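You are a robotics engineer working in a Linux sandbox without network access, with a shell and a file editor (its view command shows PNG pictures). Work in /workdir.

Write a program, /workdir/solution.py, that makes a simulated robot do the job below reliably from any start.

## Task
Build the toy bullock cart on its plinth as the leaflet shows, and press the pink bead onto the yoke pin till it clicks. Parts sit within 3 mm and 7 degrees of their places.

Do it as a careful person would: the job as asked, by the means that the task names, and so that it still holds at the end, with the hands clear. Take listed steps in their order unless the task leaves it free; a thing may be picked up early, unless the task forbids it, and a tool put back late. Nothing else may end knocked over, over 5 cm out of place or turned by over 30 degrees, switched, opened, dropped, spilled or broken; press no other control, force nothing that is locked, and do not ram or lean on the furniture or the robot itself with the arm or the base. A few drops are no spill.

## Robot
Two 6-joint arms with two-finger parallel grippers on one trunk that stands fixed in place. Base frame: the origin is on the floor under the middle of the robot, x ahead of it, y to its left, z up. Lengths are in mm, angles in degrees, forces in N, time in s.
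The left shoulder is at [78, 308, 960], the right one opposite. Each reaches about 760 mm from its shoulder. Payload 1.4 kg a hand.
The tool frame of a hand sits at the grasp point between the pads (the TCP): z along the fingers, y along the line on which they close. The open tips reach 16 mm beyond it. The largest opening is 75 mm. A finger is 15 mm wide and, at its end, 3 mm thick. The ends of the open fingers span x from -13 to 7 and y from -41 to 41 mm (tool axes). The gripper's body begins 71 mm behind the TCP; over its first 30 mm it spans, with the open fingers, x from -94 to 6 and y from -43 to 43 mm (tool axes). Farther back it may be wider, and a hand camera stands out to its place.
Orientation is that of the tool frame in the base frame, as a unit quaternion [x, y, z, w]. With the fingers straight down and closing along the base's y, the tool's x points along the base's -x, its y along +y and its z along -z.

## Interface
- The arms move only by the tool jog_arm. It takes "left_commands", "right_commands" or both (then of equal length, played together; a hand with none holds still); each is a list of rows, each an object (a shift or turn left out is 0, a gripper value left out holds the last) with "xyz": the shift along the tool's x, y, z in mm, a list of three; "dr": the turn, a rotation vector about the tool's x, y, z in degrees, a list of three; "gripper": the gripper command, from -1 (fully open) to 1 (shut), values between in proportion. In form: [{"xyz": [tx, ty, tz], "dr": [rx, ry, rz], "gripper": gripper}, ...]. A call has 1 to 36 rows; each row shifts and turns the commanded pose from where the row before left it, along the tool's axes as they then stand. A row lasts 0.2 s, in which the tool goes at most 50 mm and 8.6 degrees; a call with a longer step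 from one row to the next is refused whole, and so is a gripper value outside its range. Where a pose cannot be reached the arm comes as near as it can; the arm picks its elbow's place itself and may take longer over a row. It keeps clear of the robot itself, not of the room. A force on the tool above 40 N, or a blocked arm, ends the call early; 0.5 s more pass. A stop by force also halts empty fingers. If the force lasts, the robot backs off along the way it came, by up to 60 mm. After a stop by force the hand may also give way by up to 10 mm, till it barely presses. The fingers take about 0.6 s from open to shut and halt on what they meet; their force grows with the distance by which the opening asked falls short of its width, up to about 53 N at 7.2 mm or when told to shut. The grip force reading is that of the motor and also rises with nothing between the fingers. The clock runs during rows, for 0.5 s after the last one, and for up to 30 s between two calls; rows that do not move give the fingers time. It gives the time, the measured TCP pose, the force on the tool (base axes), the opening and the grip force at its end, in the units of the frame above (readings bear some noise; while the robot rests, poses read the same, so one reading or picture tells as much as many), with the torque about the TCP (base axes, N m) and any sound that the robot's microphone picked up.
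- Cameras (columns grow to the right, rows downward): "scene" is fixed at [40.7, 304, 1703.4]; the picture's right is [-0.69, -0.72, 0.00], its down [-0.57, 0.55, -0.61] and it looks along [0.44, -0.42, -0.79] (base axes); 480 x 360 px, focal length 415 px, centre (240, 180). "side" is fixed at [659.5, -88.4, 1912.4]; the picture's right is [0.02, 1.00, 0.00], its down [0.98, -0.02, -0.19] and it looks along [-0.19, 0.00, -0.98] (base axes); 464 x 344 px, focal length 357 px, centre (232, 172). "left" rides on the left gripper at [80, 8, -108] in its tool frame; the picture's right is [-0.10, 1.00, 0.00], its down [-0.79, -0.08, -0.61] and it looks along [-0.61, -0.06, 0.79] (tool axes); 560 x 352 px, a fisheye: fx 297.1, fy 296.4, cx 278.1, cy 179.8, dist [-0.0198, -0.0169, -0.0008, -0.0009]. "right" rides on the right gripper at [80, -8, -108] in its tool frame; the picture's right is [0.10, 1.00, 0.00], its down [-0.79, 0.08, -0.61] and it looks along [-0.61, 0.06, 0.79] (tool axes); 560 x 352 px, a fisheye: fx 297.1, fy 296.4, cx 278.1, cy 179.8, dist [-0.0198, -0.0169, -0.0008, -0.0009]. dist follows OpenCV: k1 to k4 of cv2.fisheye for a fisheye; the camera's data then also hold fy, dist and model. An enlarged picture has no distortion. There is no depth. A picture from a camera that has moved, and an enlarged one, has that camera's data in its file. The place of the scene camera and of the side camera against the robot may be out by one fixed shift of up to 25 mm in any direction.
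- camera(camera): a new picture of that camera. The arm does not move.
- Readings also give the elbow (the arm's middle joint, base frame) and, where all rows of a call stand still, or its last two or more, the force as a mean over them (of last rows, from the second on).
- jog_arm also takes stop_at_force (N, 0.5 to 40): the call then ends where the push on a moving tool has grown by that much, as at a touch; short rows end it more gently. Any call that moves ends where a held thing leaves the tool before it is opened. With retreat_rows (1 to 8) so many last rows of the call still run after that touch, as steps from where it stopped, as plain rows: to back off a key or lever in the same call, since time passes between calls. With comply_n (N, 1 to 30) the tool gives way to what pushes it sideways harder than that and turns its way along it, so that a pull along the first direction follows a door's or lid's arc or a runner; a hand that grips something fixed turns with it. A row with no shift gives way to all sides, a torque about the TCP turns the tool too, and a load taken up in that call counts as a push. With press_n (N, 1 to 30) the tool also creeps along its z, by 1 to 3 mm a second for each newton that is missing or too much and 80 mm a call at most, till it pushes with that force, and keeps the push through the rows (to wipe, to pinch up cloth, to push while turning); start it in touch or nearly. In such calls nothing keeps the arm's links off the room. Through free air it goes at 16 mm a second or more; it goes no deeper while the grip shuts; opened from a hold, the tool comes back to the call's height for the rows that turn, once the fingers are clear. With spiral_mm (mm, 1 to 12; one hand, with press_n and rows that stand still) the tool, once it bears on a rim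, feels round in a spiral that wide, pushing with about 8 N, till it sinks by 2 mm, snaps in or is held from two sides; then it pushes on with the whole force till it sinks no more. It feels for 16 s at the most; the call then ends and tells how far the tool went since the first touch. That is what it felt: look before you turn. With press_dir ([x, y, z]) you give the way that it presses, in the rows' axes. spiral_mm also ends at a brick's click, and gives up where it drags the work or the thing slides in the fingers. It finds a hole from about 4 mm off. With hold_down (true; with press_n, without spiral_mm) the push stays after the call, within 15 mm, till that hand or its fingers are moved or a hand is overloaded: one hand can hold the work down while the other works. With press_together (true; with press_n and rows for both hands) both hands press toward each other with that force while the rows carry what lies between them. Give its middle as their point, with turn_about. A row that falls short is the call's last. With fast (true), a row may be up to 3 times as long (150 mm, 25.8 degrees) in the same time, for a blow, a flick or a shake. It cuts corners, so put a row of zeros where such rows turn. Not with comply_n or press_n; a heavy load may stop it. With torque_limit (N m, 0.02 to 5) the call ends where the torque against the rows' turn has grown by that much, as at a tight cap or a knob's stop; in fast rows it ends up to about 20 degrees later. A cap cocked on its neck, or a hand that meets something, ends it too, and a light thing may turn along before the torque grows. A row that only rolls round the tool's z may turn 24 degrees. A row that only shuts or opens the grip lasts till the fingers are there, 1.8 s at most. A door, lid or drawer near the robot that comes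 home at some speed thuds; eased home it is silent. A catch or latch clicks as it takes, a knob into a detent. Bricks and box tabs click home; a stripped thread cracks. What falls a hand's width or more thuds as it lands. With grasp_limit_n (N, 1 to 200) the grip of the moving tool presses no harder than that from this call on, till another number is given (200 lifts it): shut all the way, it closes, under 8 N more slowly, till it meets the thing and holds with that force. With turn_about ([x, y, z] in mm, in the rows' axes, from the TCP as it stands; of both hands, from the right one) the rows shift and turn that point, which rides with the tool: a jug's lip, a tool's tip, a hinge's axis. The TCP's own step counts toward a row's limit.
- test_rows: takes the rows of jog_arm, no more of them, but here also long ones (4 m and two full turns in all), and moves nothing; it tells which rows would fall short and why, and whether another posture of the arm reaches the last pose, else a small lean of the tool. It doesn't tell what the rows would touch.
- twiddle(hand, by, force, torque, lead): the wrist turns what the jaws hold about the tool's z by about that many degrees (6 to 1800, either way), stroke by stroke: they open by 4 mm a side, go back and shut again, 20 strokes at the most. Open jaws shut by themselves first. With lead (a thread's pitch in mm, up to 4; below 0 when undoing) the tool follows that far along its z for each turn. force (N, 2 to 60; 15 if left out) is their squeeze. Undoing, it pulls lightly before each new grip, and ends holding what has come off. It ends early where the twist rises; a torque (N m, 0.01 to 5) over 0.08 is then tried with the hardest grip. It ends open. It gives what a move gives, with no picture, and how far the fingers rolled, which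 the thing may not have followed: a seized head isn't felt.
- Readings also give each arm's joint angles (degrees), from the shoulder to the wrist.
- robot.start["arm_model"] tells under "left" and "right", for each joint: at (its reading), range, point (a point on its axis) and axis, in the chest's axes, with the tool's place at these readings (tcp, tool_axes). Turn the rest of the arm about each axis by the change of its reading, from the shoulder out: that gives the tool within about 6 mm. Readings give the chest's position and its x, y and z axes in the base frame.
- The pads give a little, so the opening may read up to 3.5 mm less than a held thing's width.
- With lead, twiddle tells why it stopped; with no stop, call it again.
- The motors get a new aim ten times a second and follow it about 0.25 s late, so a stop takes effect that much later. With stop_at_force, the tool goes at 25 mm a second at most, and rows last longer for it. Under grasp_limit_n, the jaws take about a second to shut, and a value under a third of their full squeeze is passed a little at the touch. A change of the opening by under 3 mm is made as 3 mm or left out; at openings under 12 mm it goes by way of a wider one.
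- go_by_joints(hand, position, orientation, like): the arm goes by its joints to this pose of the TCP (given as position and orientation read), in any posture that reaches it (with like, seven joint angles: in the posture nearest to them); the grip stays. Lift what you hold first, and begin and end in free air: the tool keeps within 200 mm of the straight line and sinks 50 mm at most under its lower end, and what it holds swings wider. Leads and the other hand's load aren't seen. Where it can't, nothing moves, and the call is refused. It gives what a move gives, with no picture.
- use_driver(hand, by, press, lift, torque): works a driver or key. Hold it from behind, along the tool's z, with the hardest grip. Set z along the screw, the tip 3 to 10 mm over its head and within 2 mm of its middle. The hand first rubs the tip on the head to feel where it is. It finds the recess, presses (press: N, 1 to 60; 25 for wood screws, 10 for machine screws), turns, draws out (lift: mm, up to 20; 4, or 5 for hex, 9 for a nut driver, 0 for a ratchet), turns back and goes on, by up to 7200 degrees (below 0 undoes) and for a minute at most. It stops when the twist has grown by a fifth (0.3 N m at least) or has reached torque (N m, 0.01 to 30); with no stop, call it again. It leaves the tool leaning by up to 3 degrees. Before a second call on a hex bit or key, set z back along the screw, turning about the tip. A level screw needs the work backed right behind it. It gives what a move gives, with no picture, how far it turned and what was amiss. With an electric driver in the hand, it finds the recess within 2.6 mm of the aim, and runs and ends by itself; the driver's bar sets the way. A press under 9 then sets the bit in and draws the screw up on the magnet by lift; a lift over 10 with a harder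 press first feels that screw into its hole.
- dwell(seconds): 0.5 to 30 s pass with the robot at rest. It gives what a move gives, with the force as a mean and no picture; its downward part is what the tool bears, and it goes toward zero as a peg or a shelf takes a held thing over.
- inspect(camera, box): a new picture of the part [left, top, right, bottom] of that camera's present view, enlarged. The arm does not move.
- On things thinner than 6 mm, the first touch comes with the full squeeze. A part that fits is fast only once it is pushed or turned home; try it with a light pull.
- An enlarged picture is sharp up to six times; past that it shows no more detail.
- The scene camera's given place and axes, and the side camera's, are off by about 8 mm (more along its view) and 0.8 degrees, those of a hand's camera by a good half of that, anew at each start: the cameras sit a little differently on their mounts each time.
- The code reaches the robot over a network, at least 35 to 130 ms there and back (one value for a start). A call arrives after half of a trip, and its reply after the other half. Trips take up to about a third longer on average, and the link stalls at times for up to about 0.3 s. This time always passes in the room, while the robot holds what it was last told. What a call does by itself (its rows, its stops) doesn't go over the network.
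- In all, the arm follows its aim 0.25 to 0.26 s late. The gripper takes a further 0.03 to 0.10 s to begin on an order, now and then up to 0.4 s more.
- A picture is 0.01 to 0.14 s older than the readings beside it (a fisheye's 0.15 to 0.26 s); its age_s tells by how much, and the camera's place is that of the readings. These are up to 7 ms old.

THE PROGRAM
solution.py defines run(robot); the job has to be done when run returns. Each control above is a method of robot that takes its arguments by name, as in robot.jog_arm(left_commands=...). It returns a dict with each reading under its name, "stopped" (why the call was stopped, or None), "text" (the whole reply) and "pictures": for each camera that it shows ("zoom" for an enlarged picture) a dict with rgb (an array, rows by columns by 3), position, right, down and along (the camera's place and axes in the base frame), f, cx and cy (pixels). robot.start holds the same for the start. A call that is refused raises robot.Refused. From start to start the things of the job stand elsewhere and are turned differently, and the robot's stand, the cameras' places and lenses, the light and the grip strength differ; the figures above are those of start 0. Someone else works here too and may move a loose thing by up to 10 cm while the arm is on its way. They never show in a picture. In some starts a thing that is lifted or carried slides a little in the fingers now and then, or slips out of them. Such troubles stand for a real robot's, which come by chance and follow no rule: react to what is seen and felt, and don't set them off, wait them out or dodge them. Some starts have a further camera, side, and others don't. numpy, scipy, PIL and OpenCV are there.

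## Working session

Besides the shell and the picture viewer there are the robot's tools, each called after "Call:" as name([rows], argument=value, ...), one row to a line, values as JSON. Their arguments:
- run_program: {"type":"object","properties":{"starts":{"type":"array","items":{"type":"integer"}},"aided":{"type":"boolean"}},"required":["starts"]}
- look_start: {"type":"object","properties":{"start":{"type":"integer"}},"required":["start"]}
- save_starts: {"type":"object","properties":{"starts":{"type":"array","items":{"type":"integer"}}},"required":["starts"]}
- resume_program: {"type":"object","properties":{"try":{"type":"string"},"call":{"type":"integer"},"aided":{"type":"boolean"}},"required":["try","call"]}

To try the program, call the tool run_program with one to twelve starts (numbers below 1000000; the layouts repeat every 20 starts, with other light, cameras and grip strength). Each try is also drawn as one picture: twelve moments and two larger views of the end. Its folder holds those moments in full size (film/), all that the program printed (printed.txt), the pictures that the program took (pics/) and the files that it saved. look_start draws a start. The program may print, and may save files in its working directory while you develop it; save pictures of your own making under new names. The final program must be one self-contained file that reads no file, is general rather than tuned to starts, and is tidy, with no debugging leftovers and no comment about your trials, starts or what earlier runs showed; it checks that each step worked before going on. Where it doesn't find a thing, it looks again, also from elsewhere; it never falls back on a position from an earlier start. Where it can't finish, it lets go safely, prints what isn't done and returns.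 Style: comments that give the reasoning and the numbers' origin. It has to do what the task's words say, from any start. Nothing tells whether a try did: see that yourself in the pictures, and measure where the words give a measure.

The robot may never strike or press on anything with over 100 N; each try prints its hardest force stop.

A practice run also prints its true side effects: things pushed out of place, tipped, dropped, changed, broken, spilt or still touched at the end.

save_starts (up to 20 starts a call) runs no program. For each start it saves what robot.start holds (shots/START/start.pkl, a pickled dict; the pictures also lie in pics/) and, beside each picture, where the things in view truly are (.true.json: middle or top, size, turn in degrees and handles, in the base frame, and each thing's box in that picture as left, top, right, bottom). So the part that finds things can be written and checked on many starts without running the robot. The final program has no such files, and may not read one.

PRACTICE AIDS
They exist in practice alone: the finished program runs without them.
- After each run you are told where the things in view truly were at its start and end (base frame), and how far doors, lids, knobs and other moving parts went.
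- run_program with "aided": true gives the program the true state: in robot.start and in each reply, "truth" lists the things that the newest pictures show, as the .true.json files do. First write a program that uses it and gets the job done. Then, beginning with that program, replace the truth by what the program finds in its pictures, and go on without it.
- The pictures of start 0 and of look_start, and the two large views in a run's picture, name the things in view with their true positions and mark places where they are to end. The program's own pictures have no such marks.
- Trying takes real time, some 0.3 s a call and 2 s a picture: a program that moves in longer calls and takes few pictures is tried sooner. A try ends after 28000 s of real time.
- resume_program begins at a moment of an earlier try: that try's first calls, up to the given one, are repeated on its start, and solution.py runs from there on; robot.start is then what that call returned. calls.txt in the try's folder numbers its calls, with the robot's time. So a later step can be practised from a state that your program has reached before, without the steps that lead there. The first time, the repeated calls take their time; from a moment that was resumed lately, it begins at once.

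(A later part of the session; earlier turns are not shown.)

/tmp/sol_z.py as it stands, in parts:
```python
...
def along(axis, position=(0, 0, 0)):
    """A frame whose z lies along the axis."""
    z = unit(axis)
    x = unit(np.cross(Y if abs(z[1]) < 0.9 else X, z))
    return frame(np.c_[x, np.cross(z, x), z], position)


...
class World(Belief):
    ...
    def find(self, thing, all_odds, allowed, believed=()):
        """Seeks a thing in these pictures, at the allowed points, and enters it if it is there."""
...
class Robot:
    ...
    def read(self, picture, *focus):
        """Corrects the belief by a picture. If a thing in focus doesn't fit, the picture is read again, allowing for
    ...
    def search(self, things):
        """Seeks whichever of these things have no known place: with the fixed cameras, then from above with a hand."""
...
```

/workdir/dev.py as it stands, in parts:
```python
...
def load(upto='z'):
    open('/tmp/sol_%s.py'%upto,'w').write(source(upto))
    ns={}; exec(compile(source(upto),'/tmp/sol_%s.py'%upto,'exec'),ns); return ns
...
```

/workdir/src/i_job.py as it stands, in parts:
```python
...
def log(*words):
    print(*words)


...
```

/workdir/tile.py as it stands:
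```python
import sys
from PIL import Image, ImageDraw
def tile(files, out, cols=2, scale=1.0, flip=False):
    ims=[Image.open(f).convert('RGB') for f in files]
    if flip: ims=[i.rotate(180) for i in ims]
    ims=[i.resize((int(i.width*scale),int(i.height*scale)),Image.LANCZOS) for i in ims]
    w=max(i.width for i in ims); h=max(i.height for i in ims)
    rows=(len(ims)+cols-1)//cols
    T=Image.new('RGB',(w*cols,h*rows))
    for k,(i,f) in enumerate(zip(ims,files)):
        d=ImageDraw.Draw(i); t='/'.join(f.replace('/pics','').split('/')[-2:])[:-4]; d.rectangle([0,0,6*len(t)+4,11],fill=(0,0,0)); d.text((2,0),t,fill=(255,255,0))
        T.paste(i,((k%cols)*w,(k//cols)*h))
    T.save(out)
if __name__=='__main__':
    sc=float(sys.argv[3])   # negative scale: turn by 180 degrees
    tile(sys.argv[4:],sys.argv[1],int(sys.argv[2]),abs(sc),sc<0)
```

View /workdir/v/a.png

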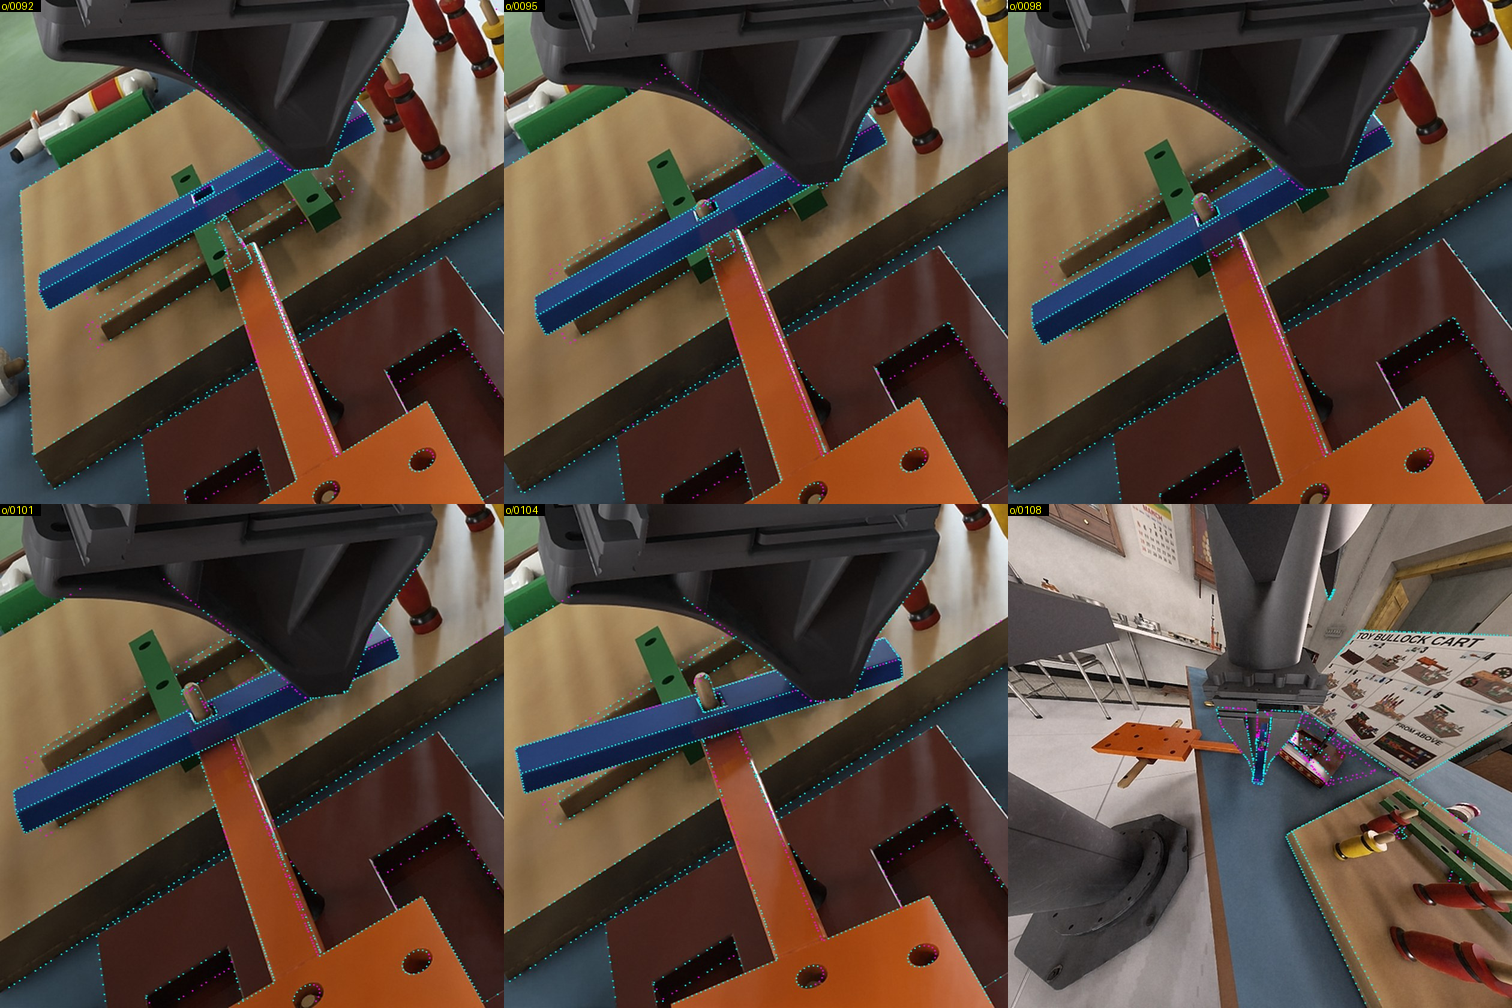

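```bash
cd /workdir && grep -v "trim\|  find\|width\|grasp err\|  look" runs/026_start13/log.txt | sed 's/ was .*\]\] \[/ [/' | cut -c1-170
```

```text
[0 0/0] CHECKPOINT 0 0
[22 47/56] plinth to [491.  10. 740.] [  0.   0. -35.] cost 21 stay 112 of 71
[22 47/56] pick plinth left cost 1.5 direct w 15.8 at [516.  -3. 804.] z [ 0.43  0.25 -0.87] grasp [-21.   1.  64.] q [-46.  64.  57.  52.  28. 106.]
[33 76/79] put plinth at [491.  10. 740.] up [0. 0. 1.] z [-0.17 -0.44 -0.88]
[39 91/100] CHECKPOINT 39 0
[39 91/100] pick bed left cost 5.7 direct w 9.7 at [561. 375. 780.] z [ 0.34  0.01 -0.94] grasp [ -0. -50.   5.] q [ 9. 53. 74. 34. -4.  9.]
[48 104/116] fit bed at [428.  55. 806.] z [ 0.2   0.24 -0.95] q [-41.  45.  77.  60.  18. -96.]
[50 109/122]    miss [[-1.52, -3.7, 28.77], [-1.4, -2.59, 33.49]] [ 0.6  2.6 -0.6] sd [0.26 0.73 0.81]
[51 115/129]    views 24 [(10.5, [-0.0, 0.98, -0.21]), (10.8, [-0.0, 0.92, -0.39]), (11.3, [0.24, 0.89, -0.39])] took [-0.    0.98 -0.21]
[52 115/131]    miss [[-1.09, -3.21, 28.09], [-0.98, -2.23, 32.72]] [ 0.7  2.6 -0.6] sd [0.4  0.58 0.39]
[57 120/138]    miss [[1.52, -0.75, 15.93], [1.52, -0.66, 15.18]] [-0.2 -0.4 -0. ] sd [0.24 0.47 0.71]
[58 120/140]    miss [[1.91, 0.13, 14.28], [1.92, 0.24, 13.58]] [-0.1 -0.4 -0.1] sd [0.29 0.41 0.3 ]
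[59 123/143]    stabbed [[1.09, 0.18, 7.56], [1.09, 0.25, 7.72]] lag [-0.   2.3  1.1 -1.8 -0.  -0.1]
[61 125/146]    miss [[2.15, -0.51, 14.5], [2.16, -0.52, 13.1]] [-0.1 -0.8  0. ] sd [0.27 0.66 0.83]
[62 125/147]    miss [[2.37, -0.05, 13.41], [2.37, 0.06, 12.15]] [ 0.2 -0.7 -0.1] sd [0.3  0.46 0.3 ]
[63 132/156]    views 24 [(11.3, [0.71, -0.01, -0.7]), (11.9, [0.8, 0.21, -0.56]), (12.3, [0.65, 0.65, -0.39])] took [ 0.8   0.21 -0.56]
[64 132/158]    miss [[1.92, 0.5, 13.72], [1.92, 0.54, 12.58]] [ 0.1 -0.6 -0. ] sd [0.33 0.41 0.42]
[71 142/170]    stabbed [[-0.06, -0.42, 7.08], [-0.06, -0.32, 6.97]] lag [ 0.   2.5  0.6 -1.6  0.1  0. ]
[73 144/174]    miss [[2.26, -0.52, 15.26], [2.28, -0.41, 13.35]] [-0.7 -1.1 -0.1] sd [0.27 0.65 0.84]
[74 144/176]    miss [[1.87, -0.46, 14.86], [1.88, -0.4, 13.27]] [-0.8 -0.9 -0. ] sd [0.32 0.46 0.46]
[77 149/182]    stabbed [[0.1, 0.4, 8.83], [0.1, 0.6, 8.31]] lag [ 0.1  2.6  0.7 -1.9 -0.  -0. ]
[79 150/185]    miss [[2.11, 1.18, 16.26], [2.12, 1.17, 14.68]] [-0.2 -0.9  0. ] sd [0.26 0.66 0.81]
[80 150/187]    miss [[1.69, 1.56, 15.34], [1.7, 1.49, 14.01]] [-0.2 -0.7  0. ] sd [0.32 0.46 0.45]
[81 157/196]    views 23 [(13.0, [-0.19, 0.68, -0.71]), (14.3, [-0.01, 0.7, -0.71]), (14.4, [0.49, 0.84, -0.21])] took [-0.19  0.68 -0.71]
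[82 157/197]    miss [[2.75, 2.67, 15.24], [2.76, 2.54, 14.06]] [-0.4 -0.7  0.1] sd [0.33 0.39 0.51]
[86 161/204]    miss [[1.57, -2.43, 17.26], [1.6, -2.25, 15.14]] [-1.5 -1.2 -0.1] sd [0.23 0.4  0.68]
[87 161/206]    miss [[2.21, -1.44, 16.37], [2.22, -1.33, 14.55]] [-1.6 -1.  -0.1] sd [0.3  0.33 0.51]
[91 168/213]    stabbed [[3.09, -2.38, 9.77], [3.1, -1.95, 8.2]] lag [ 0.1  2.6  0.9 -1.5  0.   0. ]
[93 169/216]    miss [[4.08, -3.74, 18.28], [4.13, -2.47, 15.22]] [-1.1 -1.7 -0.7] sd [0.3  0.71 1.  ]
[94 169/218]    miss [[4.96, -1.93, 15.73], [4.98, -1.29, 13.78]] [-1.3 -1.1 -0.4] sd [0.32 0.41 0.59]
[99 175/226]    miss [[0.13, -2.35, 14.11], [0.13, -2.28, 13.89]] [-1.6 -0.1 -0. ] sd [0.23 0.42 0.7 ]
[100 175/227]    miss [[0.52, -1.66, 13.43], [0.52, -1.76, 13.38]] [-1.6 -0.   0.1] sd [0.3  0.35 0.51]
[103 180/232]    stabbed [[0.24, -0.76, -0.53], [0.25, -0.9, 0.72]] lag [ 0.   1.2  1.2 -1.3  0.   0. ]
[104 180/234]    miss [[-0.07, -0.91, 2.15], [-0.07, -0.81, 1.95]] [-0.7 -0.1 -0.1] sd [0.29 0.6  0.8 ]
[105 180/235]    miss [[0.31, -0.33, 1.32], [0.31, -0.52, 1.4]] [-0.8  0.   0.1] sd [0.33 0.41 0.58]
[108 184/240]    miss [[0.22, -0.06, 0.81], [0.22, -0.39, 0.43]] [-0.2 -0.2  0.2] sd [0.29 0.47 0.72]
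[109 184/242]    miss [[0.41, -0.11, 1.03], [0.41, -0.71, 1.03]] [-0.3 -0.   0.3] sd [0.23 0.31 0.47]
[109 184/242] CHECKPOINT 109 1
[109 184/243] pick wheel left cost 0.1 direct w 7.9 at [497. 380. 830.] z [ 0.01  0.08 -1.  ] grasp [-45.  -1.  -0.] q [ 15.  44.  76.  58.   3. -75.]
[117 196/259] fit wheel at [452.  87. 799.] z [ 0.09 -0.07 -0.99] q [-24.  49.  65.  60.  -2.  11.]
[119 202/268]    miss [[0.22, 3.29, 65.7]] [ 0.7 -1.  -1.1] sd [0.99 0.58 0.33]
[120 206/275]    views 28 [(8.0, [0.2, 0.8, -0.56]), (8.1, [-0.01, 0.71, -0.71]), (8.2, [0.4, 0.72, -0.56])] took [ 0.2   0.8  -0.56]
[121 206/277]    miss [[1.57, 2.63, 66.55]] [ 0.8 -0.9 -1.2] sd [0.43 0.32 0.46]
[123 208/281]    miss [[0.11, -3.14, 53.19]] [-0.3 -0.1  0.6] sd [0.43 0.25 0.24]
[124 208/282]    miss [[0.37, -3.53, 53.2]] [-0.3 -0.1  0.8] sd [0.29 0.22 0.3 ]
[131 217/294]    miss [[0.47, -1.44, 43.64]] [-0.7 -2.2  0.5] sd [0.36 0.2  0.2 ]
[132 217/296]    miss [[0.37, -1.15, 43.71]] [-0.6 -2.1  0.5] sd [0.26 0.2  0.29]
[133 219/299]    stabbed [[-1.89, 1.0, 28.98]] lag [-0.2 -1.6  1.2 -0.9  0.1 -0.5]
[134 219/301]    miss [[-0.84, 0.69, 30.8]] [-1.  -1.1  0.2] sd [0.7  0.38 0.3 ]
[135 219/303]    miss [[-0.23, 0.51, 30.99]] [-0.9 -0.9  0.3] sd [0.34 0.26 0.32]
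[136 223/307]    slid [[-5.66, -0.17, 20.96]] lag [-1.5 -2.1  1.3 -0.4 -2.8 -1.5]
[137 223/308]    miss [[1.25, -0.95, 29.69]] [-0.2 10.6  0.6] sd [0.73 0.41 0.29]
[138 223/310]    miss [[-0.18, 0.07, 29.51]] [-0.1 10.4  0.7] sd [0.35 0.28 0.34]
[139 230/322]    wiggled [[-0.65, -2.32, 24.16]]
[140 230/323]    miss [[-1.14, 0.27, 28.31]] [-1.1  7.8  1.1] sd [0.78 0.4  0.27]
[141 230/325]    miss [[-0.72, 0.09, 28.37]] [-1.1  8.   0.9] sd [0.35 0.27 0.33]
[142 238/338]    wiggled [[-1.22, -1.78, 16.93]]
[143 238/339]    miss [[0.71, -0.64, 29.56]] [-3.   6.6  1.2] sd [0.78 0.4  0.27]
[144 238/341]    miss [[0.05, -0.49, 29.25]] [-3.1  6.5  1.3] sd [0.35 0.27 0.32]
[145 241/345] TROUBLE the wheel does not go home
[146 242/346] CHECKPOINT 146 1
[146 242/347] fit wheel at [437.  74. 798.] z [ 0.08 -0.07 -0.99] q [-26.  48.  67.  60.  -1.   5.]
[148 244/350]    miss [[-6.8, -3.62, 62.06]] [-0.8 -0.7  0.9] sd [1.07 0.68 0.4 ]
[149 246/354]    views 27 [(6.9, [0.21, 0.8, -0.56]), (7.5, [-0.01, 0.83, -0.56]), (7.6, [-0.01, 0.92, -0.4])] took [ 0.21  0.8  -0.56]
[150 246/355]    miss [[-6.1, -1.25, 62.93]] [-0.4 -0.4  0.6] sd [0.47 0.31 0.5 ]
[155 251/363]    miss [[0.98, 1.89, 49.34]] [ 0.3 -1.8 -0.4] sd [0.42 0.26 0.23]
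[156 251/365]    miss [[2.4, 1.02, 49.9]] [ 0.4 -1.7  0. ] sd [0.3  0.21 0.31]
[162 258/375]    miss [[-0.38, -0.59, 44.88]] [ 0.3 -3.1  0.2] sd [0.42 0.23 0.24]
[163 258/377]    miss [[-0.02, -0.85, 45.07]] [ 0.3 -3.2  0.4] sd [0.27 0.19 0.3 ]
[164 260/380]    stabbed [[0.59, 1.41, 29.42]] lag [-0.3 -1.2  1.1 -0.9  0.2 -0.5]
[165 260/382]    miss [[-0.76, 0.96, 30.64]] [-0.2 -3.5  0. ] sd [0.73 0.39 0.34]
[166 260/384]    miss [[0.08, 0.27, 30.9]] [-0.2 -3.4  0.1] sd [0.35 0.25 0.32]
[167 264/390]    slid [[-1.08, -0.63, 9.81]] lag [-1.  -1.2  0.6 -0.8 -0.9 -1.3]
[168 264/391]    miss [[-0.77, 0.18, 11.48]] [-0.2  2.4 -0. ] sd [0.79 0.4  0.25]
[169 264/393]    miss [[-0.49, 0.12, 11.57]] [-0.2  2.8  0. ] sd [0.37 0.28 0.31]
[170 271/404]    wiggled [[-0.85, -0.02, -3.31]]
[171 271/406]    miss [[-0.48, 0.17, 0.79]] [-1.2  1.7 -0.1] sd [0.78 0.41 0.24]
[172 271/408]    miss [[-0.37, 0.13, 0.8]] [-1.2  1.7 -0. ] sd [0.38 0.3  0.32]
[175 275/414]    miss [[-0.68, 0.2, 0.74]] [-0.7 -0.6 -0.1] sd [1.03 0.52 0.28]
[176 275/416]    miss [[-0.48, -0.03, 0.69]] [-0.9 -0.4  1.6] sd [0.37 0.28 0.23]
[176 275/416] CHECKPOINT 176 2
[176 275/416] pick wheel left cost 0.1 direct w 7.9 at [497. 255. 830.] z [ 0.01  0.09 -1.  ] grasp [-45.  -1.  -0.] q [ -3.  42.  81.  58.   6. -94.]
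[190 297/443] fit wheel at [394.   1. 799.] z [ 0.12 -0.07 -0.99] q [-46.  50.  63.  60.   1. -13.]
[193 306/459]    miss [[6.47, -0.64, 66.0]] [ 1.4 -0.5 -0.7] sd [1.11 0.8  0.33]
[194 312/466]    views 23 [(8.1, [0.24, 0.89, -0.39]), (8.2, [0.25, 0.94, -0.21]), (8.2, [-0.0, 0.83, -0.56])] took [ 0.24  0.89 -0.39]
[195 312/468]    miss [[5.66, -2.25, 66.47]] [ 1.6 -0.4 -1.7] sd [0.31 0.3  0.39]
[198 315/473]    miss [[1.54, -2.99, 49.06]] [ 0.2  1.2 -0.5] sd [0.33 0.24 0.24]
[199 315/476]    miss [[1.41, -3.69, 49.26]] [ 0.2  1.2 -0.6] sd [0.24 0.21 0.35]
[204 321/484]    miss [[0.27, -0.52, 43.35]] [0.  2.8 0.1] sd [0.28 0.2  0.21]
[205 321/487]    miss [[0.25, -1.18, 43.52]] [-0.   2.9 -0. ] sd [0.22 0.18 0.33]
[206 324/490]    stabbed [[2.41, 0.83, 31.54]] lag [ 0.4 -1.5  0.6 -0.2 -0.2  0.4]
[207 324/491]    miss [[2.59, 1.07, 33.06]] [-0.8  1.1  0.1] sd [0.68 0.41 0.31]
[208 324/494]    miss [[1.15, -0.89, 32.13]] [-0.6  0.2 -0.2] sd [0.67 0.49 1.43]
[209 328/500]    slid [[1.32, -0.67, 22.3]] lag [ 1.4 -1.7  1.1 -0.1  3.2  1.6]
[210 328/502]    miss [[2.42, 1.17, 26.36]] [ 0.3 -3.5  0.3] sd [0.72 0.42 0.28]
[211 328/504]    miss [[1.17, 0.05, 26.72]] [ 0.4 -3.8 -0.1] sd [0.3  0.22 0.35]
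[212 335/519]    wiggled [[1.82, -2.86, -0.64]]
[213 335/521]    miss [[1.34, 0.35, 1.45]] [-1.1  1.2 -0.6] sd [0.76 0.44 0.26]
[214 335/524]    miss [[0.78, -0.34, 1.71]] [-1.   1.  -0.5] sd [0.32 0.24 0.35]
[215 344/540]    wiggled [[0.24, -3.81, -12.16]]
[216 344/542]    miss [[1.16, 0.36, 0.66]] [-3.   1.1 -1. ] sd [0.84 0.47 0.26]
[217 344/544]    miss [[-0.0, -0.42, 0.93]] [-2.8  1.  -1.1] sd [0.33 0.25 0.35]
[220 348/550]    miss [[0.72, 0.24, 1.35]] [-0.2  0.4 -1.1] sd [1.02 0.52 0.25]
[221 348/552]    miss [[0.49, 0.08, 1.54]] [-0.1  0.3 -3.5] sd [0.28 0.21 0.19]
[221 348/552] CHECKPOINT 221 3
[221 348/552] pick linchpin left cost 1.3 direct w 11.8 at [426. 473. 771.] z [ 0.01 -0.04 -1.  ] grasp [ 1.  1. 20.] q [ 29.  51.  80.  51.  -2. -24.]
[231 363/567] fit linchpin at [452.  97. 804.] z [-0.02 -0.08 -1.  ] q [-19.  46.  75.  61.  -6. -75.]
[233 366/573]    miss [[-2.73, -5.01, 38.74]] [ 2.   0.6 -0.9] sd [1.62 1.39 1.28]
[234 369/577]    views 35 [(7.9, [0.0, 0.98, -0.22]), (8.0, [0.0, 0.92, -0.4]), (8.1, [0.26, 0.94, -0.22])] took [ 0.    0.98 -0.22]
[235 369/579]    miss [[-2.43, -4.72, 37.93]] [ 0.6  1.  -0.9] sd [1.71 1.26 0.27]
[238 372/584]    miss [[3.25, 1.0, 23.55]] [-0.  -1.   0.1] sd [0.5  1.28 0.46]
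[239 372/586]    miss [[3.41, 1.0, 23.48]] [-0.4 -1.1  0.1] sd [0.48 1.36 0.21]
[240 380/597]    views 37 [(7.6, [0.85, 0.48, -0.21]), (7.7, [0.72, 0.41, -0.56]), (7.7, [0.59, 0.58, -0.56])] took [ 0.85  0.48 -0.21]
[241 380/599]    miss [[3.46, 1.25, 23.51]] [-1.  -1.7  0.2] sd [0.5  1.45 0.21]
[243 382/602]    miss [[2.15, 0.76, 18.3]] [-1.1 -1.1  0.6] sd [0.32 0.85 0.36]
[244 382/604]    miss [[2.13, 0.68, 18.11]] [-1.4 -1.2  0.6] sd [0.3  0.88 0.19]
[245 385/609]    stabbed [[0.22, -0.72, -0.27]] lag [ 0.1  1.5  0.5 -0.4 -0.  -0. ]
[246 385/610]    miss [[0.34, 0.16, 0.94]] [-2.1 -0.1  0.8] sd [0.47 0.45 0.9 ]
[247 385/613]    miss [[0.3, 0.32, -0.37]] [-1.4 -1.1  0.5] sd [0.75 1.26 0.42]
[250 390/620]    miss [[-0.0, -0.18, 0.49]] [-1.1  2.2  0.5] sd [0.28 0.35 0.84]
[251 390/622]    miss [[-0.75, -0.67, -0.62]] [-3.   4.4  0.5] sd [0.24 0.25 0.27]
[251 390/622] CHECKPOINT 251 4
[251 390/622] pick linchpin left cost 2.6 direct w 11.8 at [475. 464. 768.] z [ 0.65 -0.14 -0.75] grasp [ 2.  3. 20.] q [ 35.  42. 110.  -2. -29. -33.]
[253 394/631] pick linchpin left cost 20.6 via w 11.8 at [492. 469. 763.] z [ 0.34 -0.19 -0.92] grasp [13. -3.  9.] q [ 27.  52.  79.  36. -20.  16.]
[255 400/640] pick linchpin left cost 19.6 via w 11.8 at [483. 467. 773.] z [ 0.16 -0.3  -0.94] grasp [13. -3.  6.] q [ 25.  60.  63.  57. -19.  40.]
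[257 406/648] pick linchpin left cost 21.1 via w 11.8 at [480. 467. 771.] z [ 0.16 -0.42 -0.89] grasp [12. -3.  4.] q [ 27.  61.  60.  63. -26.  63.]
[259 410/654] TROUBLE the linchpin does not stay where it is seen
[259 410/654] CHECKPOINT 259 4
[259 410/654] pick linchpin left cost 1.4 direct w 11.8 at [480. 467. 775.] z [-0.02 -0.06 -1.  ] grasp [-0.  1. 20.] q [ 27.  59.  65.  60.   0. -67.]
[266 423/669] fit linchpin at [385.   1. 803.] z [ 0.06  0.08 -1.  ] q [-50.  47.  73.  62.   5.  74.]
[269 436/686]    miss [[-3.32, 2.11, 29.33]] [ 0.5  0.4 -0.5] sd [1.02 1.49 1.58]
[270 440/692]    views 25 [(7.4, [0.41, 0.72, -0.56]), (7.5, [0.46, 0.8, -0.39]), (7.5, [0.59, 0.59, -0.56])] took [ 0.41  0.72 -0.56]
[271 440/694]    miss [[-3.53, 3.11, 29.94]] [-0.2  1.2 -0.7] sd [1.17 2.01 0.83]
[274 444/700]    miss [[4.13, 1.41, 23.64]] [-0.2 -0.7  0.4] sd [0.6  1.6  0.84]
[275 444/702]    miss [[4.18, 1.43, 23.88]] [-0.4 -0.7  0.4] sd [0.55 1.6  0.25]
[276 448/708]    views 25 [(8.8, [0.0, 0.92, -0.4]), (9.1, [0.0, 0.98, -0.21]), (9.4, [0.8, 0.21, -0.56])] took [ 0.    0.92 -0.4 ]
[277 448/710]    miss [[4.01, 1.03, 23.96]] [-0.7 -0.4  0.4] sd [0.44 1.51 0.23]
[280 451/714]    miss [[2.21, -1.19, 16.53]] [-1.2  0.3 -1. ] sd [0.51 0.81 0.44]
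[281 451/716]    miss [[2.36, -1.03, 17.04]] [-1.3  0.5 -1. ] sd [0.48 0.87 0.2 ]
[282 454/720]    stabbed [[0.87, -0.78, 0.79]] lag [ 0.1  1.5  0.6 -0.5  0.   0.1]
[283 454/721]    miss [[-0.03, -0.46, 1.54]] [-0.6  1.4 -1.2] sd [0.45 0.45 0.96]
[284 454/724]    miss [[0.17, -0.12, 1.15]] [ 0.1  1.6 -1.2] sd [0.34 0.44 0.3 ]
[287 458/730]    miss [[-0.29, -0.05, 0.98]] [ 0.1  3.5 -1.2] sd [0.29 0.38 1.1 ]
[288 458/732]    miss [[-0.28, 0.02, -0.18]] [ 0.9  3.7 -1.2] sd [0.22 0.25 0.25]
[288 458/732] CHECKPOINT 288 5
[290 463/738] DONE
```

```bash
cd /workdir && cat > st.py <<'E'
import sys,re
for r in sys.argv[1:]:
    L=open('runs/%s/log.txt'%r).read().split('\n'); print('==',r); last=None; pend=False
    def short(l):
        m=re.search(r'miss (\[\[.*?\]\]) was .*?\]\] (\[.*?\]) sd (.*)',l); import numpy as np
        return '%s %s'%(np.round(np.mean(eval(m[1]),0),1).tolist(),re.sub(' +',' ',m[2]))
    for l in L:
        n=l[1:l.find(' ')]
        if '   miss' in l: last=l; continue
        if any(k in l for k in ('] fit ','stabbed','slid','wiggled','pressed','TROUBLE','CHECKPOINT')):
            if last: print('        seen',last[1:last.find(' ')],short(last)); last=None
            if 'CHECKP' in l: continue
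            print(n,re.sub(' +',' ',l[l.find(']')+1:])[:120])
E
python st.py 025_start2 | cut -c1-130
```

```text
== 025_start2
144  fit bullock at [344. -47. 750.] z [ 0.26 0.12 -0.96] q [ 50. 26. 116. 22. -8. -35.]
        seen 159 [-0.9, 1.8, 9.6] [-1.2 0.9 0.1]
161  stabbed [[-0.38, -0.35, 0.13], [-0.38, -0.27, 0.6]] lag [ 0. 1.6 -0.1 -1. 0.1 -0.1]
        seen 167 [0.6, -0.0, 1.2] [ 0.1 -0. -0.2]
174  fit bullock at [420. -47. 750.] z [ 0.25 0.33 -0.91] q [ 37. 27. 114. 12. 5. -49.]
        seen 187 [-2.1, 2.7, 13.1] [ 0.3 0.3 -0. ]
188  stabbed [[-0.74, -0.94, 0.25], [-0.74, -0.9, -0.32]] lag [ 0. 1.5 -0.2 -0.9 -0.1 0. ]
        seen 194 [0.1, 0.4, 0.8] [-0.1 -0.2 -0. ]
203  fit bed at [381. 86. 806.] z [-0.01 0.11 -0.99] q [-41. 40. 88. 59. 8. 52.]
        seen 218 [1.4, 0.7, 13.8] [ 0.8 -0.9 0.2]
222  stabbed [[0.59, 0.77, 2.43], [0.59, 1.19, 2.16]] lag [ 0. 1.6 0.1 -1.2 -0.2 -0.1]
        seen 224 [-0.8, -0.7, 2.1] [-0.3 -0.3 -0.2]
225  wiggled [[-0.73, -1.59, 0.4], [-0.73, -1.28, -0.47]]
        seen 231 [-0.2, -0.0, -0.1] [ 0. -0.1 -0.1]
238  fit wheel at [341. 86. 798.] z [ 0. 0.04 -1. ] q [-50. 27. 106. 52. 5. 44.]
        seen 269 [1.2, 1.2, 42.7] [-2.1 -3.2 5.7]
273  stabbed [[0.9, -1.26, 30.87]] lag [ 0.3 1.2 -1.1 0.9 0.1 0.4]
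        seen 275 [0.6, 0.1, 32.8] [ 0.2 -3.5 4.8]
276  slid [[1.35, -1.11, 23.32]] lag [ 0.8 1.4 -1.4 -2.3 4.8 0.8]
        seen 278 [1.2, -0.2, 26.5] [-0.1 -6.4 1.3]
279  wiggled [[-0.38, -1.26, 18.63]]
        seen 281 [1.0, -0.0, 25.2] [-1.2 -5. 1.2]
282  wiggled [[-4.11, 0.74, -2.05]]
        seen 288 [0.7, 0.1, 0.9] [-0.6 -0.2 0.8]
296  fit wheel at [430. 85. 799.] z [ 0.01 -0.12 -0.99] q [-32. 48. 68. 61. -4. 64.]
        seen 310 [-1.6, 3.7, 48.8] [ 3.3 -1.4 -1.4]
313  stabbed [[-0.23, 0.87, 33.07]] lag [-0.5 -1.1 0.6 0.1 0. -0.7]
        seen 315 [-0.6, -0.2, 34.4] [ 6.2 -2.9 -0.3]
316  slid [[0.9, 0.46, 1.1]] lag [-0.4 -1.2 0.9 -0.5 0.3 0.8]
        seen 322 [-0.5, 0.3, 0.6] [ 0.2 0.2 -1.1]
330  TROUBLE there is no way to take the linchpin to its place
348  TROUBLE there is no way to take the linchpin to its place
348  TROUBLE giving up on linchpin
375  fit driver at [389. 65. 816.] z [-0.05 -0.79 -0.61] q [ -13. 30. 118. 23. -50. -101.]
        seen 383 [0.3, 3.5, 18.5] [ 2.1 -0.4 -0.1]
384  stabbed [[0.96, -0.58, -1.53]] lag [ 0. 1.3 -1. -0.4 0.2 -0.5]
        seen 390 [0.1, 0.1, 0.5] [0.1 0.3 0.1]
402  fit churn at [390. 109. 816.] z [ 0.86 0.27 -0.44] q [ 63. 33. 115. -22. -43. 33.]
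        seen 433 [-0.3, -0.2, 11.4] [1.1 1.2 0.6]
434  stabbed [[-0.77, -0.57, 1.24]] lag [-0.1 1.6 -1.2 -0.7 0. -0. ]
        seen 436 [-0.2, 0.3, 2.1] [1.1 1.2 0.7]
437  wiggled [[-0.39, -0.44, -0.23]]
        seen 443 [-0.0, 0.1, 0.6] [0.3 0.5 0.7]
451  fit yellow stake at [367. 87. 814.] z [ 0.12 -0.07 -0.99] q [ 60. 51. 59. 70. -6. -97.]
        seen 461 [-0.4, 0.8, 14.0] [ 0.1 -0.3 0.2]
463  stabbed [[-0.19, 0.41, 5.42]] lag [ 0. 2.1 0.8 -1.2 0.1 -0.1]
        seen 478 [-0.8, 1.7, 14.1] [ 0.6 1.4 -1.8]
483  stabbed [[-0.42, -0.6, 2.35]] lag [-0. 2.1 0.1 -0.6 -0. -0. ]
        seen 485 [-0.5, -0.2, 3.7] [-0.2 1.5 -2.2]
486  slid [[-0.25, -0.74, 3.87]] lag [ 0.3 2. -0.7 0.3 -1.1 -0.9]
        seen 488 [0.2, 0.4, 3.6] [-0.3 0.7 -0.8]
489  wiggled [[1.86, -0.52, -1.28]]
        seen 495 [0.2, 0.0, 0.3] [-0.4 0.3 -1. ]
495  TROUBLE there is no way to take the yellow stake to its place
497  TROUBLE there is no way to take the yellow stake to its place
497  TROUBLE giving up on yellow stake
504  fit red stake at [367. 43. 816.] z [ 0.11 -0.03 -0.99] q [ 57. 39. 81. 57. -5. -101.]
        seen 514 [-2.0, 1.9, 19.6] [0.4 0.4 0.1]
519  stabbed [[-1.06, 0.56, 5.09]] lag [ 0. 2. 0.9 -1.3 0. -0.1]
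        seen 526 [-1.7, 1.2, 13.2] [ 0.2 0.5 -1.4]
529  stabbed [[-0.7, -0.55, -0.27]] lag [-0.1 1.6 0.4 -0.7 -0. -0.1]
        seen 535 [-0.2, 0.0, 0.1] [-0.4 0.6 -2.4]
545  fit red stake at [368. 131. 815.] z [ 0.16 0.25 -0.95] q [55. 54. 53. 55. -0. 5.]
        seen 585 [-0.6, 0.9, 15.1] [ 0.1 -0.6 2.2]
588  stabbed [[-3.39, 0.44, 7.77]] lag [-0.1 2. 1.5 -1.3 -0.1 -0.1]
        seen 618 [-0.5, 0.8, 11.9] [ 0.2 -1.5 3.8]
619  stabbed [[-0.25, -1.74, -0.76]] lag [-0. 1.9 -0.2 -0.4 -0.1 -0. ]
        seen 625 [0.2, -0.3, 0.2] [ 0.1 -0.1 3.7]
647  fit red stake at [410. 42. 815.] z [-0.08 0.08 -0.99] q [37. 49. 66. 64. 7. 88.]
        seen 658 [-1.7, 1.6, 17.5] [0.5 0.5 0. ]
659  stabbed [[-1.41, 0.03, -0.67]] lag [-0. 1.6 0.6 -0.7 -0.1 -0. ]
        seen 665 [-0.0, 0.6, 0.1] [ 1.3 0.1 -0.1]
673  fit red stake at [411. 130. 815.] z [ 0.15 0.5 -0.85] q [ 50. 46. 70. 34. 11. -15.]
        seen 687 [-1.2, -0.5, 14.4] [-1.2 0.4 -1.8]
690  stabbed [[-0.86, -1.39, 1.12]] lag [-0.1 1.7 0.7 -0.9 -0.1 -0.1]
        seen 692 [0.5, 0.0, 2.2] [-0.5 -1.1 -0.8]
693  wiggled [[0.59, -0.08, -0.41]]
        seen 699 [-0.1, 0.0, 0.6] [ 0.3 0.4 -0.9]
711  fit rail at [367. 87. 855.] z [ 0.02 0.34 -0.94] q [ 53. 44. 66. 52. 10. -31.]
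        seen 729 [0.9, 0.5, 17.4] [2.1 0.7 0.1]
731  stabbed [[0.88, -1.14, 0.07], [0.88, -1.1, 0.32]] lag [ 0. 1.6 -0. -0.3 -0. 0. ]
        seen 737 [0.4, -0.4, 0.4] [-0.3 0.2 -0. ]
747  TROUBLE the right arm was stopped in row 5 (right hand): the force on the tool passed its limit at 40 N (the readings a
754  TROUBLE there is no way to take the rail to its place
754  TROUBLE giving up on rail
766  fit yoke at [386. -79. 815.] z [ 0.53 -0.02 -0.85] q [ 39. 19. 115. 23. -21. 41.]
        seen 786 [2.0, 1.0, 26.0] [-0.9 -1.2 0.1]
790  stabbed [[0.47, 0.83, 6.26], [0.47, 0.66, 6.32]] lag [ 0.1 1.2 0.8 -0.9 0.1 -0. ]
        seen 792 [0.5, -0.4, 7.1] [-3.2 -0.9 -0. ]
793  slid [[-0.42, -0.32, 0.54], [-0.42, -0.34, 0.52]] lag [-0.4 0.3 1.3 -1.8 1.2 0.1]
        seen 799 [-0.1, 0.2, -0.0] [ 0.1 -0.3 0.1]
799  TROUBLE there is no way to take the bead to its place
801  TROUBLE there is no way to take the bead to its place
801  TROUBLE giving up on bead
```

```bash
cd /workdir && python - <<'E'
import dev,numpy as np
globals().update(dev.load()); np.set_printoptions(suppress=True,precision=2)
print(along(Y)[:3,:3]); print(along(-Y)[:3,:3])
E
python tile.py v/a.png 3 0.6 runs/026_start13/o/{0135,0138,0144,0208,0211,0217}.jpg; python st.py 023_start* 2>/dev/null | head -5; ls runs | tail -12
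```

```text
[[0. 1. 0.]
 [0. 0. 1.]
 [1. 0. 0.]]
[[ 0.  1. -0.]
 [ 0. -0. -1.]
 [-1.  0. -0.]]
022_start3
023_start1
023_start3
024_start0
025_start2
025_start5
026_start13
026_start4
fake_start1
fake_start13
fake_start3
fake_start4
```

View /workdir/v/a.png

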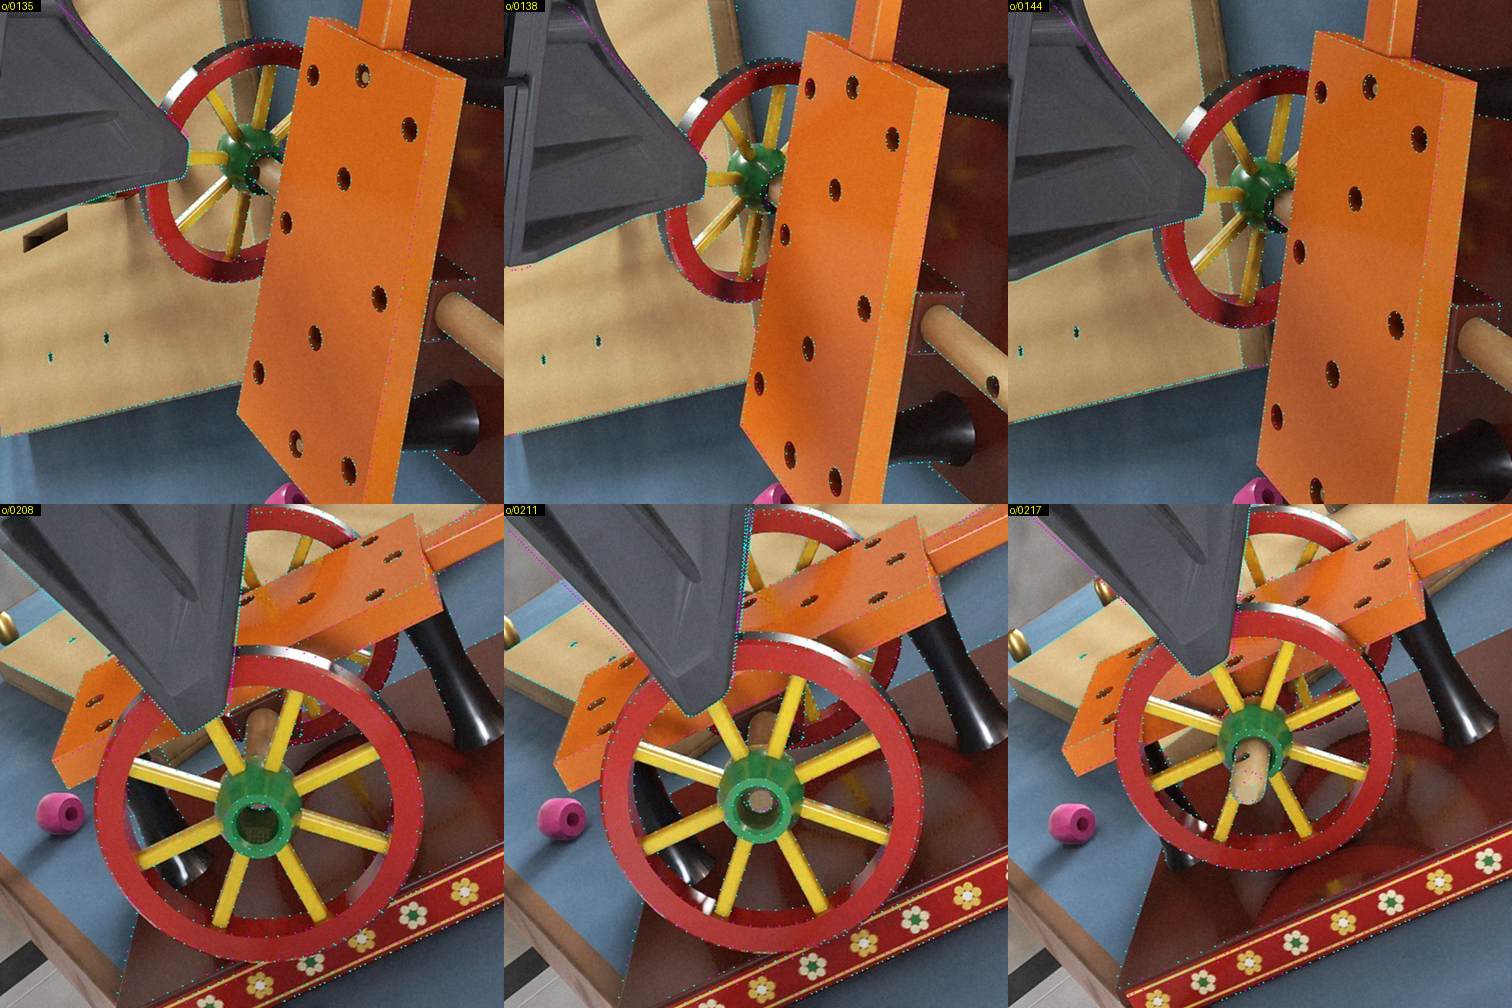

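```bash
cd /workdir && grep -n "" runs/026_start13/log.txt | grep "\[25[1-9] \|\[26[0-3] " | cut -c1-200; python tile.py v/a.png 3 0.6 runs/026_start13/o/{0253,0255,0257,0259,0261,0288}.jpg
```

```text
339:[251 390/622]     look right j0 bed 0.58 linch 0.86
340:[251 390/622]    miss [[-0.75, -0.67, -0.62]] was [[-0.0, -0.2, 0.5]] [-3.   4.4  0.5] sd [0.24 0.25 0.27]
341:[251 390/622] CHECKPOINT 251 4
342:[251 390/622] pick linchpin left cost 2.6 direct w 11.8 at [475. 464. 768.] z [ 0.65 -0.14 -0.75] grasp [ 2.  3. 20.] q [ 35.  42. 110.  -2. -29. -33.]
343:[253 394/628]     look left j0 linch 0.44
344:[253 394/628]     find linchpin True (array([491., 466., 749.]), array([0.93, 0.21, 0.3 ])) ['530 0.62 118', '524 0.52 69']
345:[253 394/631] pick linchpin left cost 20.6 via w 11.8 at [492. 469. 763.] z [ 0.34 -0.19 -0.92] grasp [13. -3.  9.] q [ 27.  52.  79.  36. -20.  16.]
346:[255 400/637]     look left j3 linch 0.39
347:[255 400/637]     find linchpin True (array([480., 465., 760.]), array([ 0.96, -0.28,  0.04])) ['528 0.70 125', '538 0.64 89']
348:[255 400/640] pick linchpin left cost 19.6 via w 11.8 at [483. 467. 773.] z [ 0.16 -0.3  -0.94] grasp [13. -3.  6.] q [ 25.  60.  63.  57. -19.  40.]
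349:[257 406/645]     look left j3 linch 0.63
350:[257 406/648] pick linchpin left cost 21.1 via w 11.8 at [480. 467. 771.] z [ 0.16 -0.42 -0.89] grasp [12. -3.  4.] q [ 27.  61.  60.  63. -26.  63.]
351:[259 410/653]     look left j1 linch 0.59
352:[259 410/654]     find linchpin True (array([479., 467., 758.]), array([ 0.03, -0.05,  1.  ])) ['276 0.82 108', '244 0.70 74']
353:[259 410/654] TROUBLE the linchpin does not stay where it is seen
354:[259 410/654] CHECKPOINT 259 4
355:[259 410/654] pick linchpin left cost 1.4 direct w 11.8 at [480. 467. 775.] z [-0.02 -0.06 -1.  ] grasp [-0.  1. 20.] q [ 27.  59.  65.  60.   0. -67.]
356:[261 416/660]     look left j0 linch 0.82
357:[263 419/664]     look left j0 linch 0.79
358:[263 419/664]       trim [[-0.2, -3.6, -1.8]] [ 0.    0.    0.64 -0.42 -1.08  0.  ] False
```

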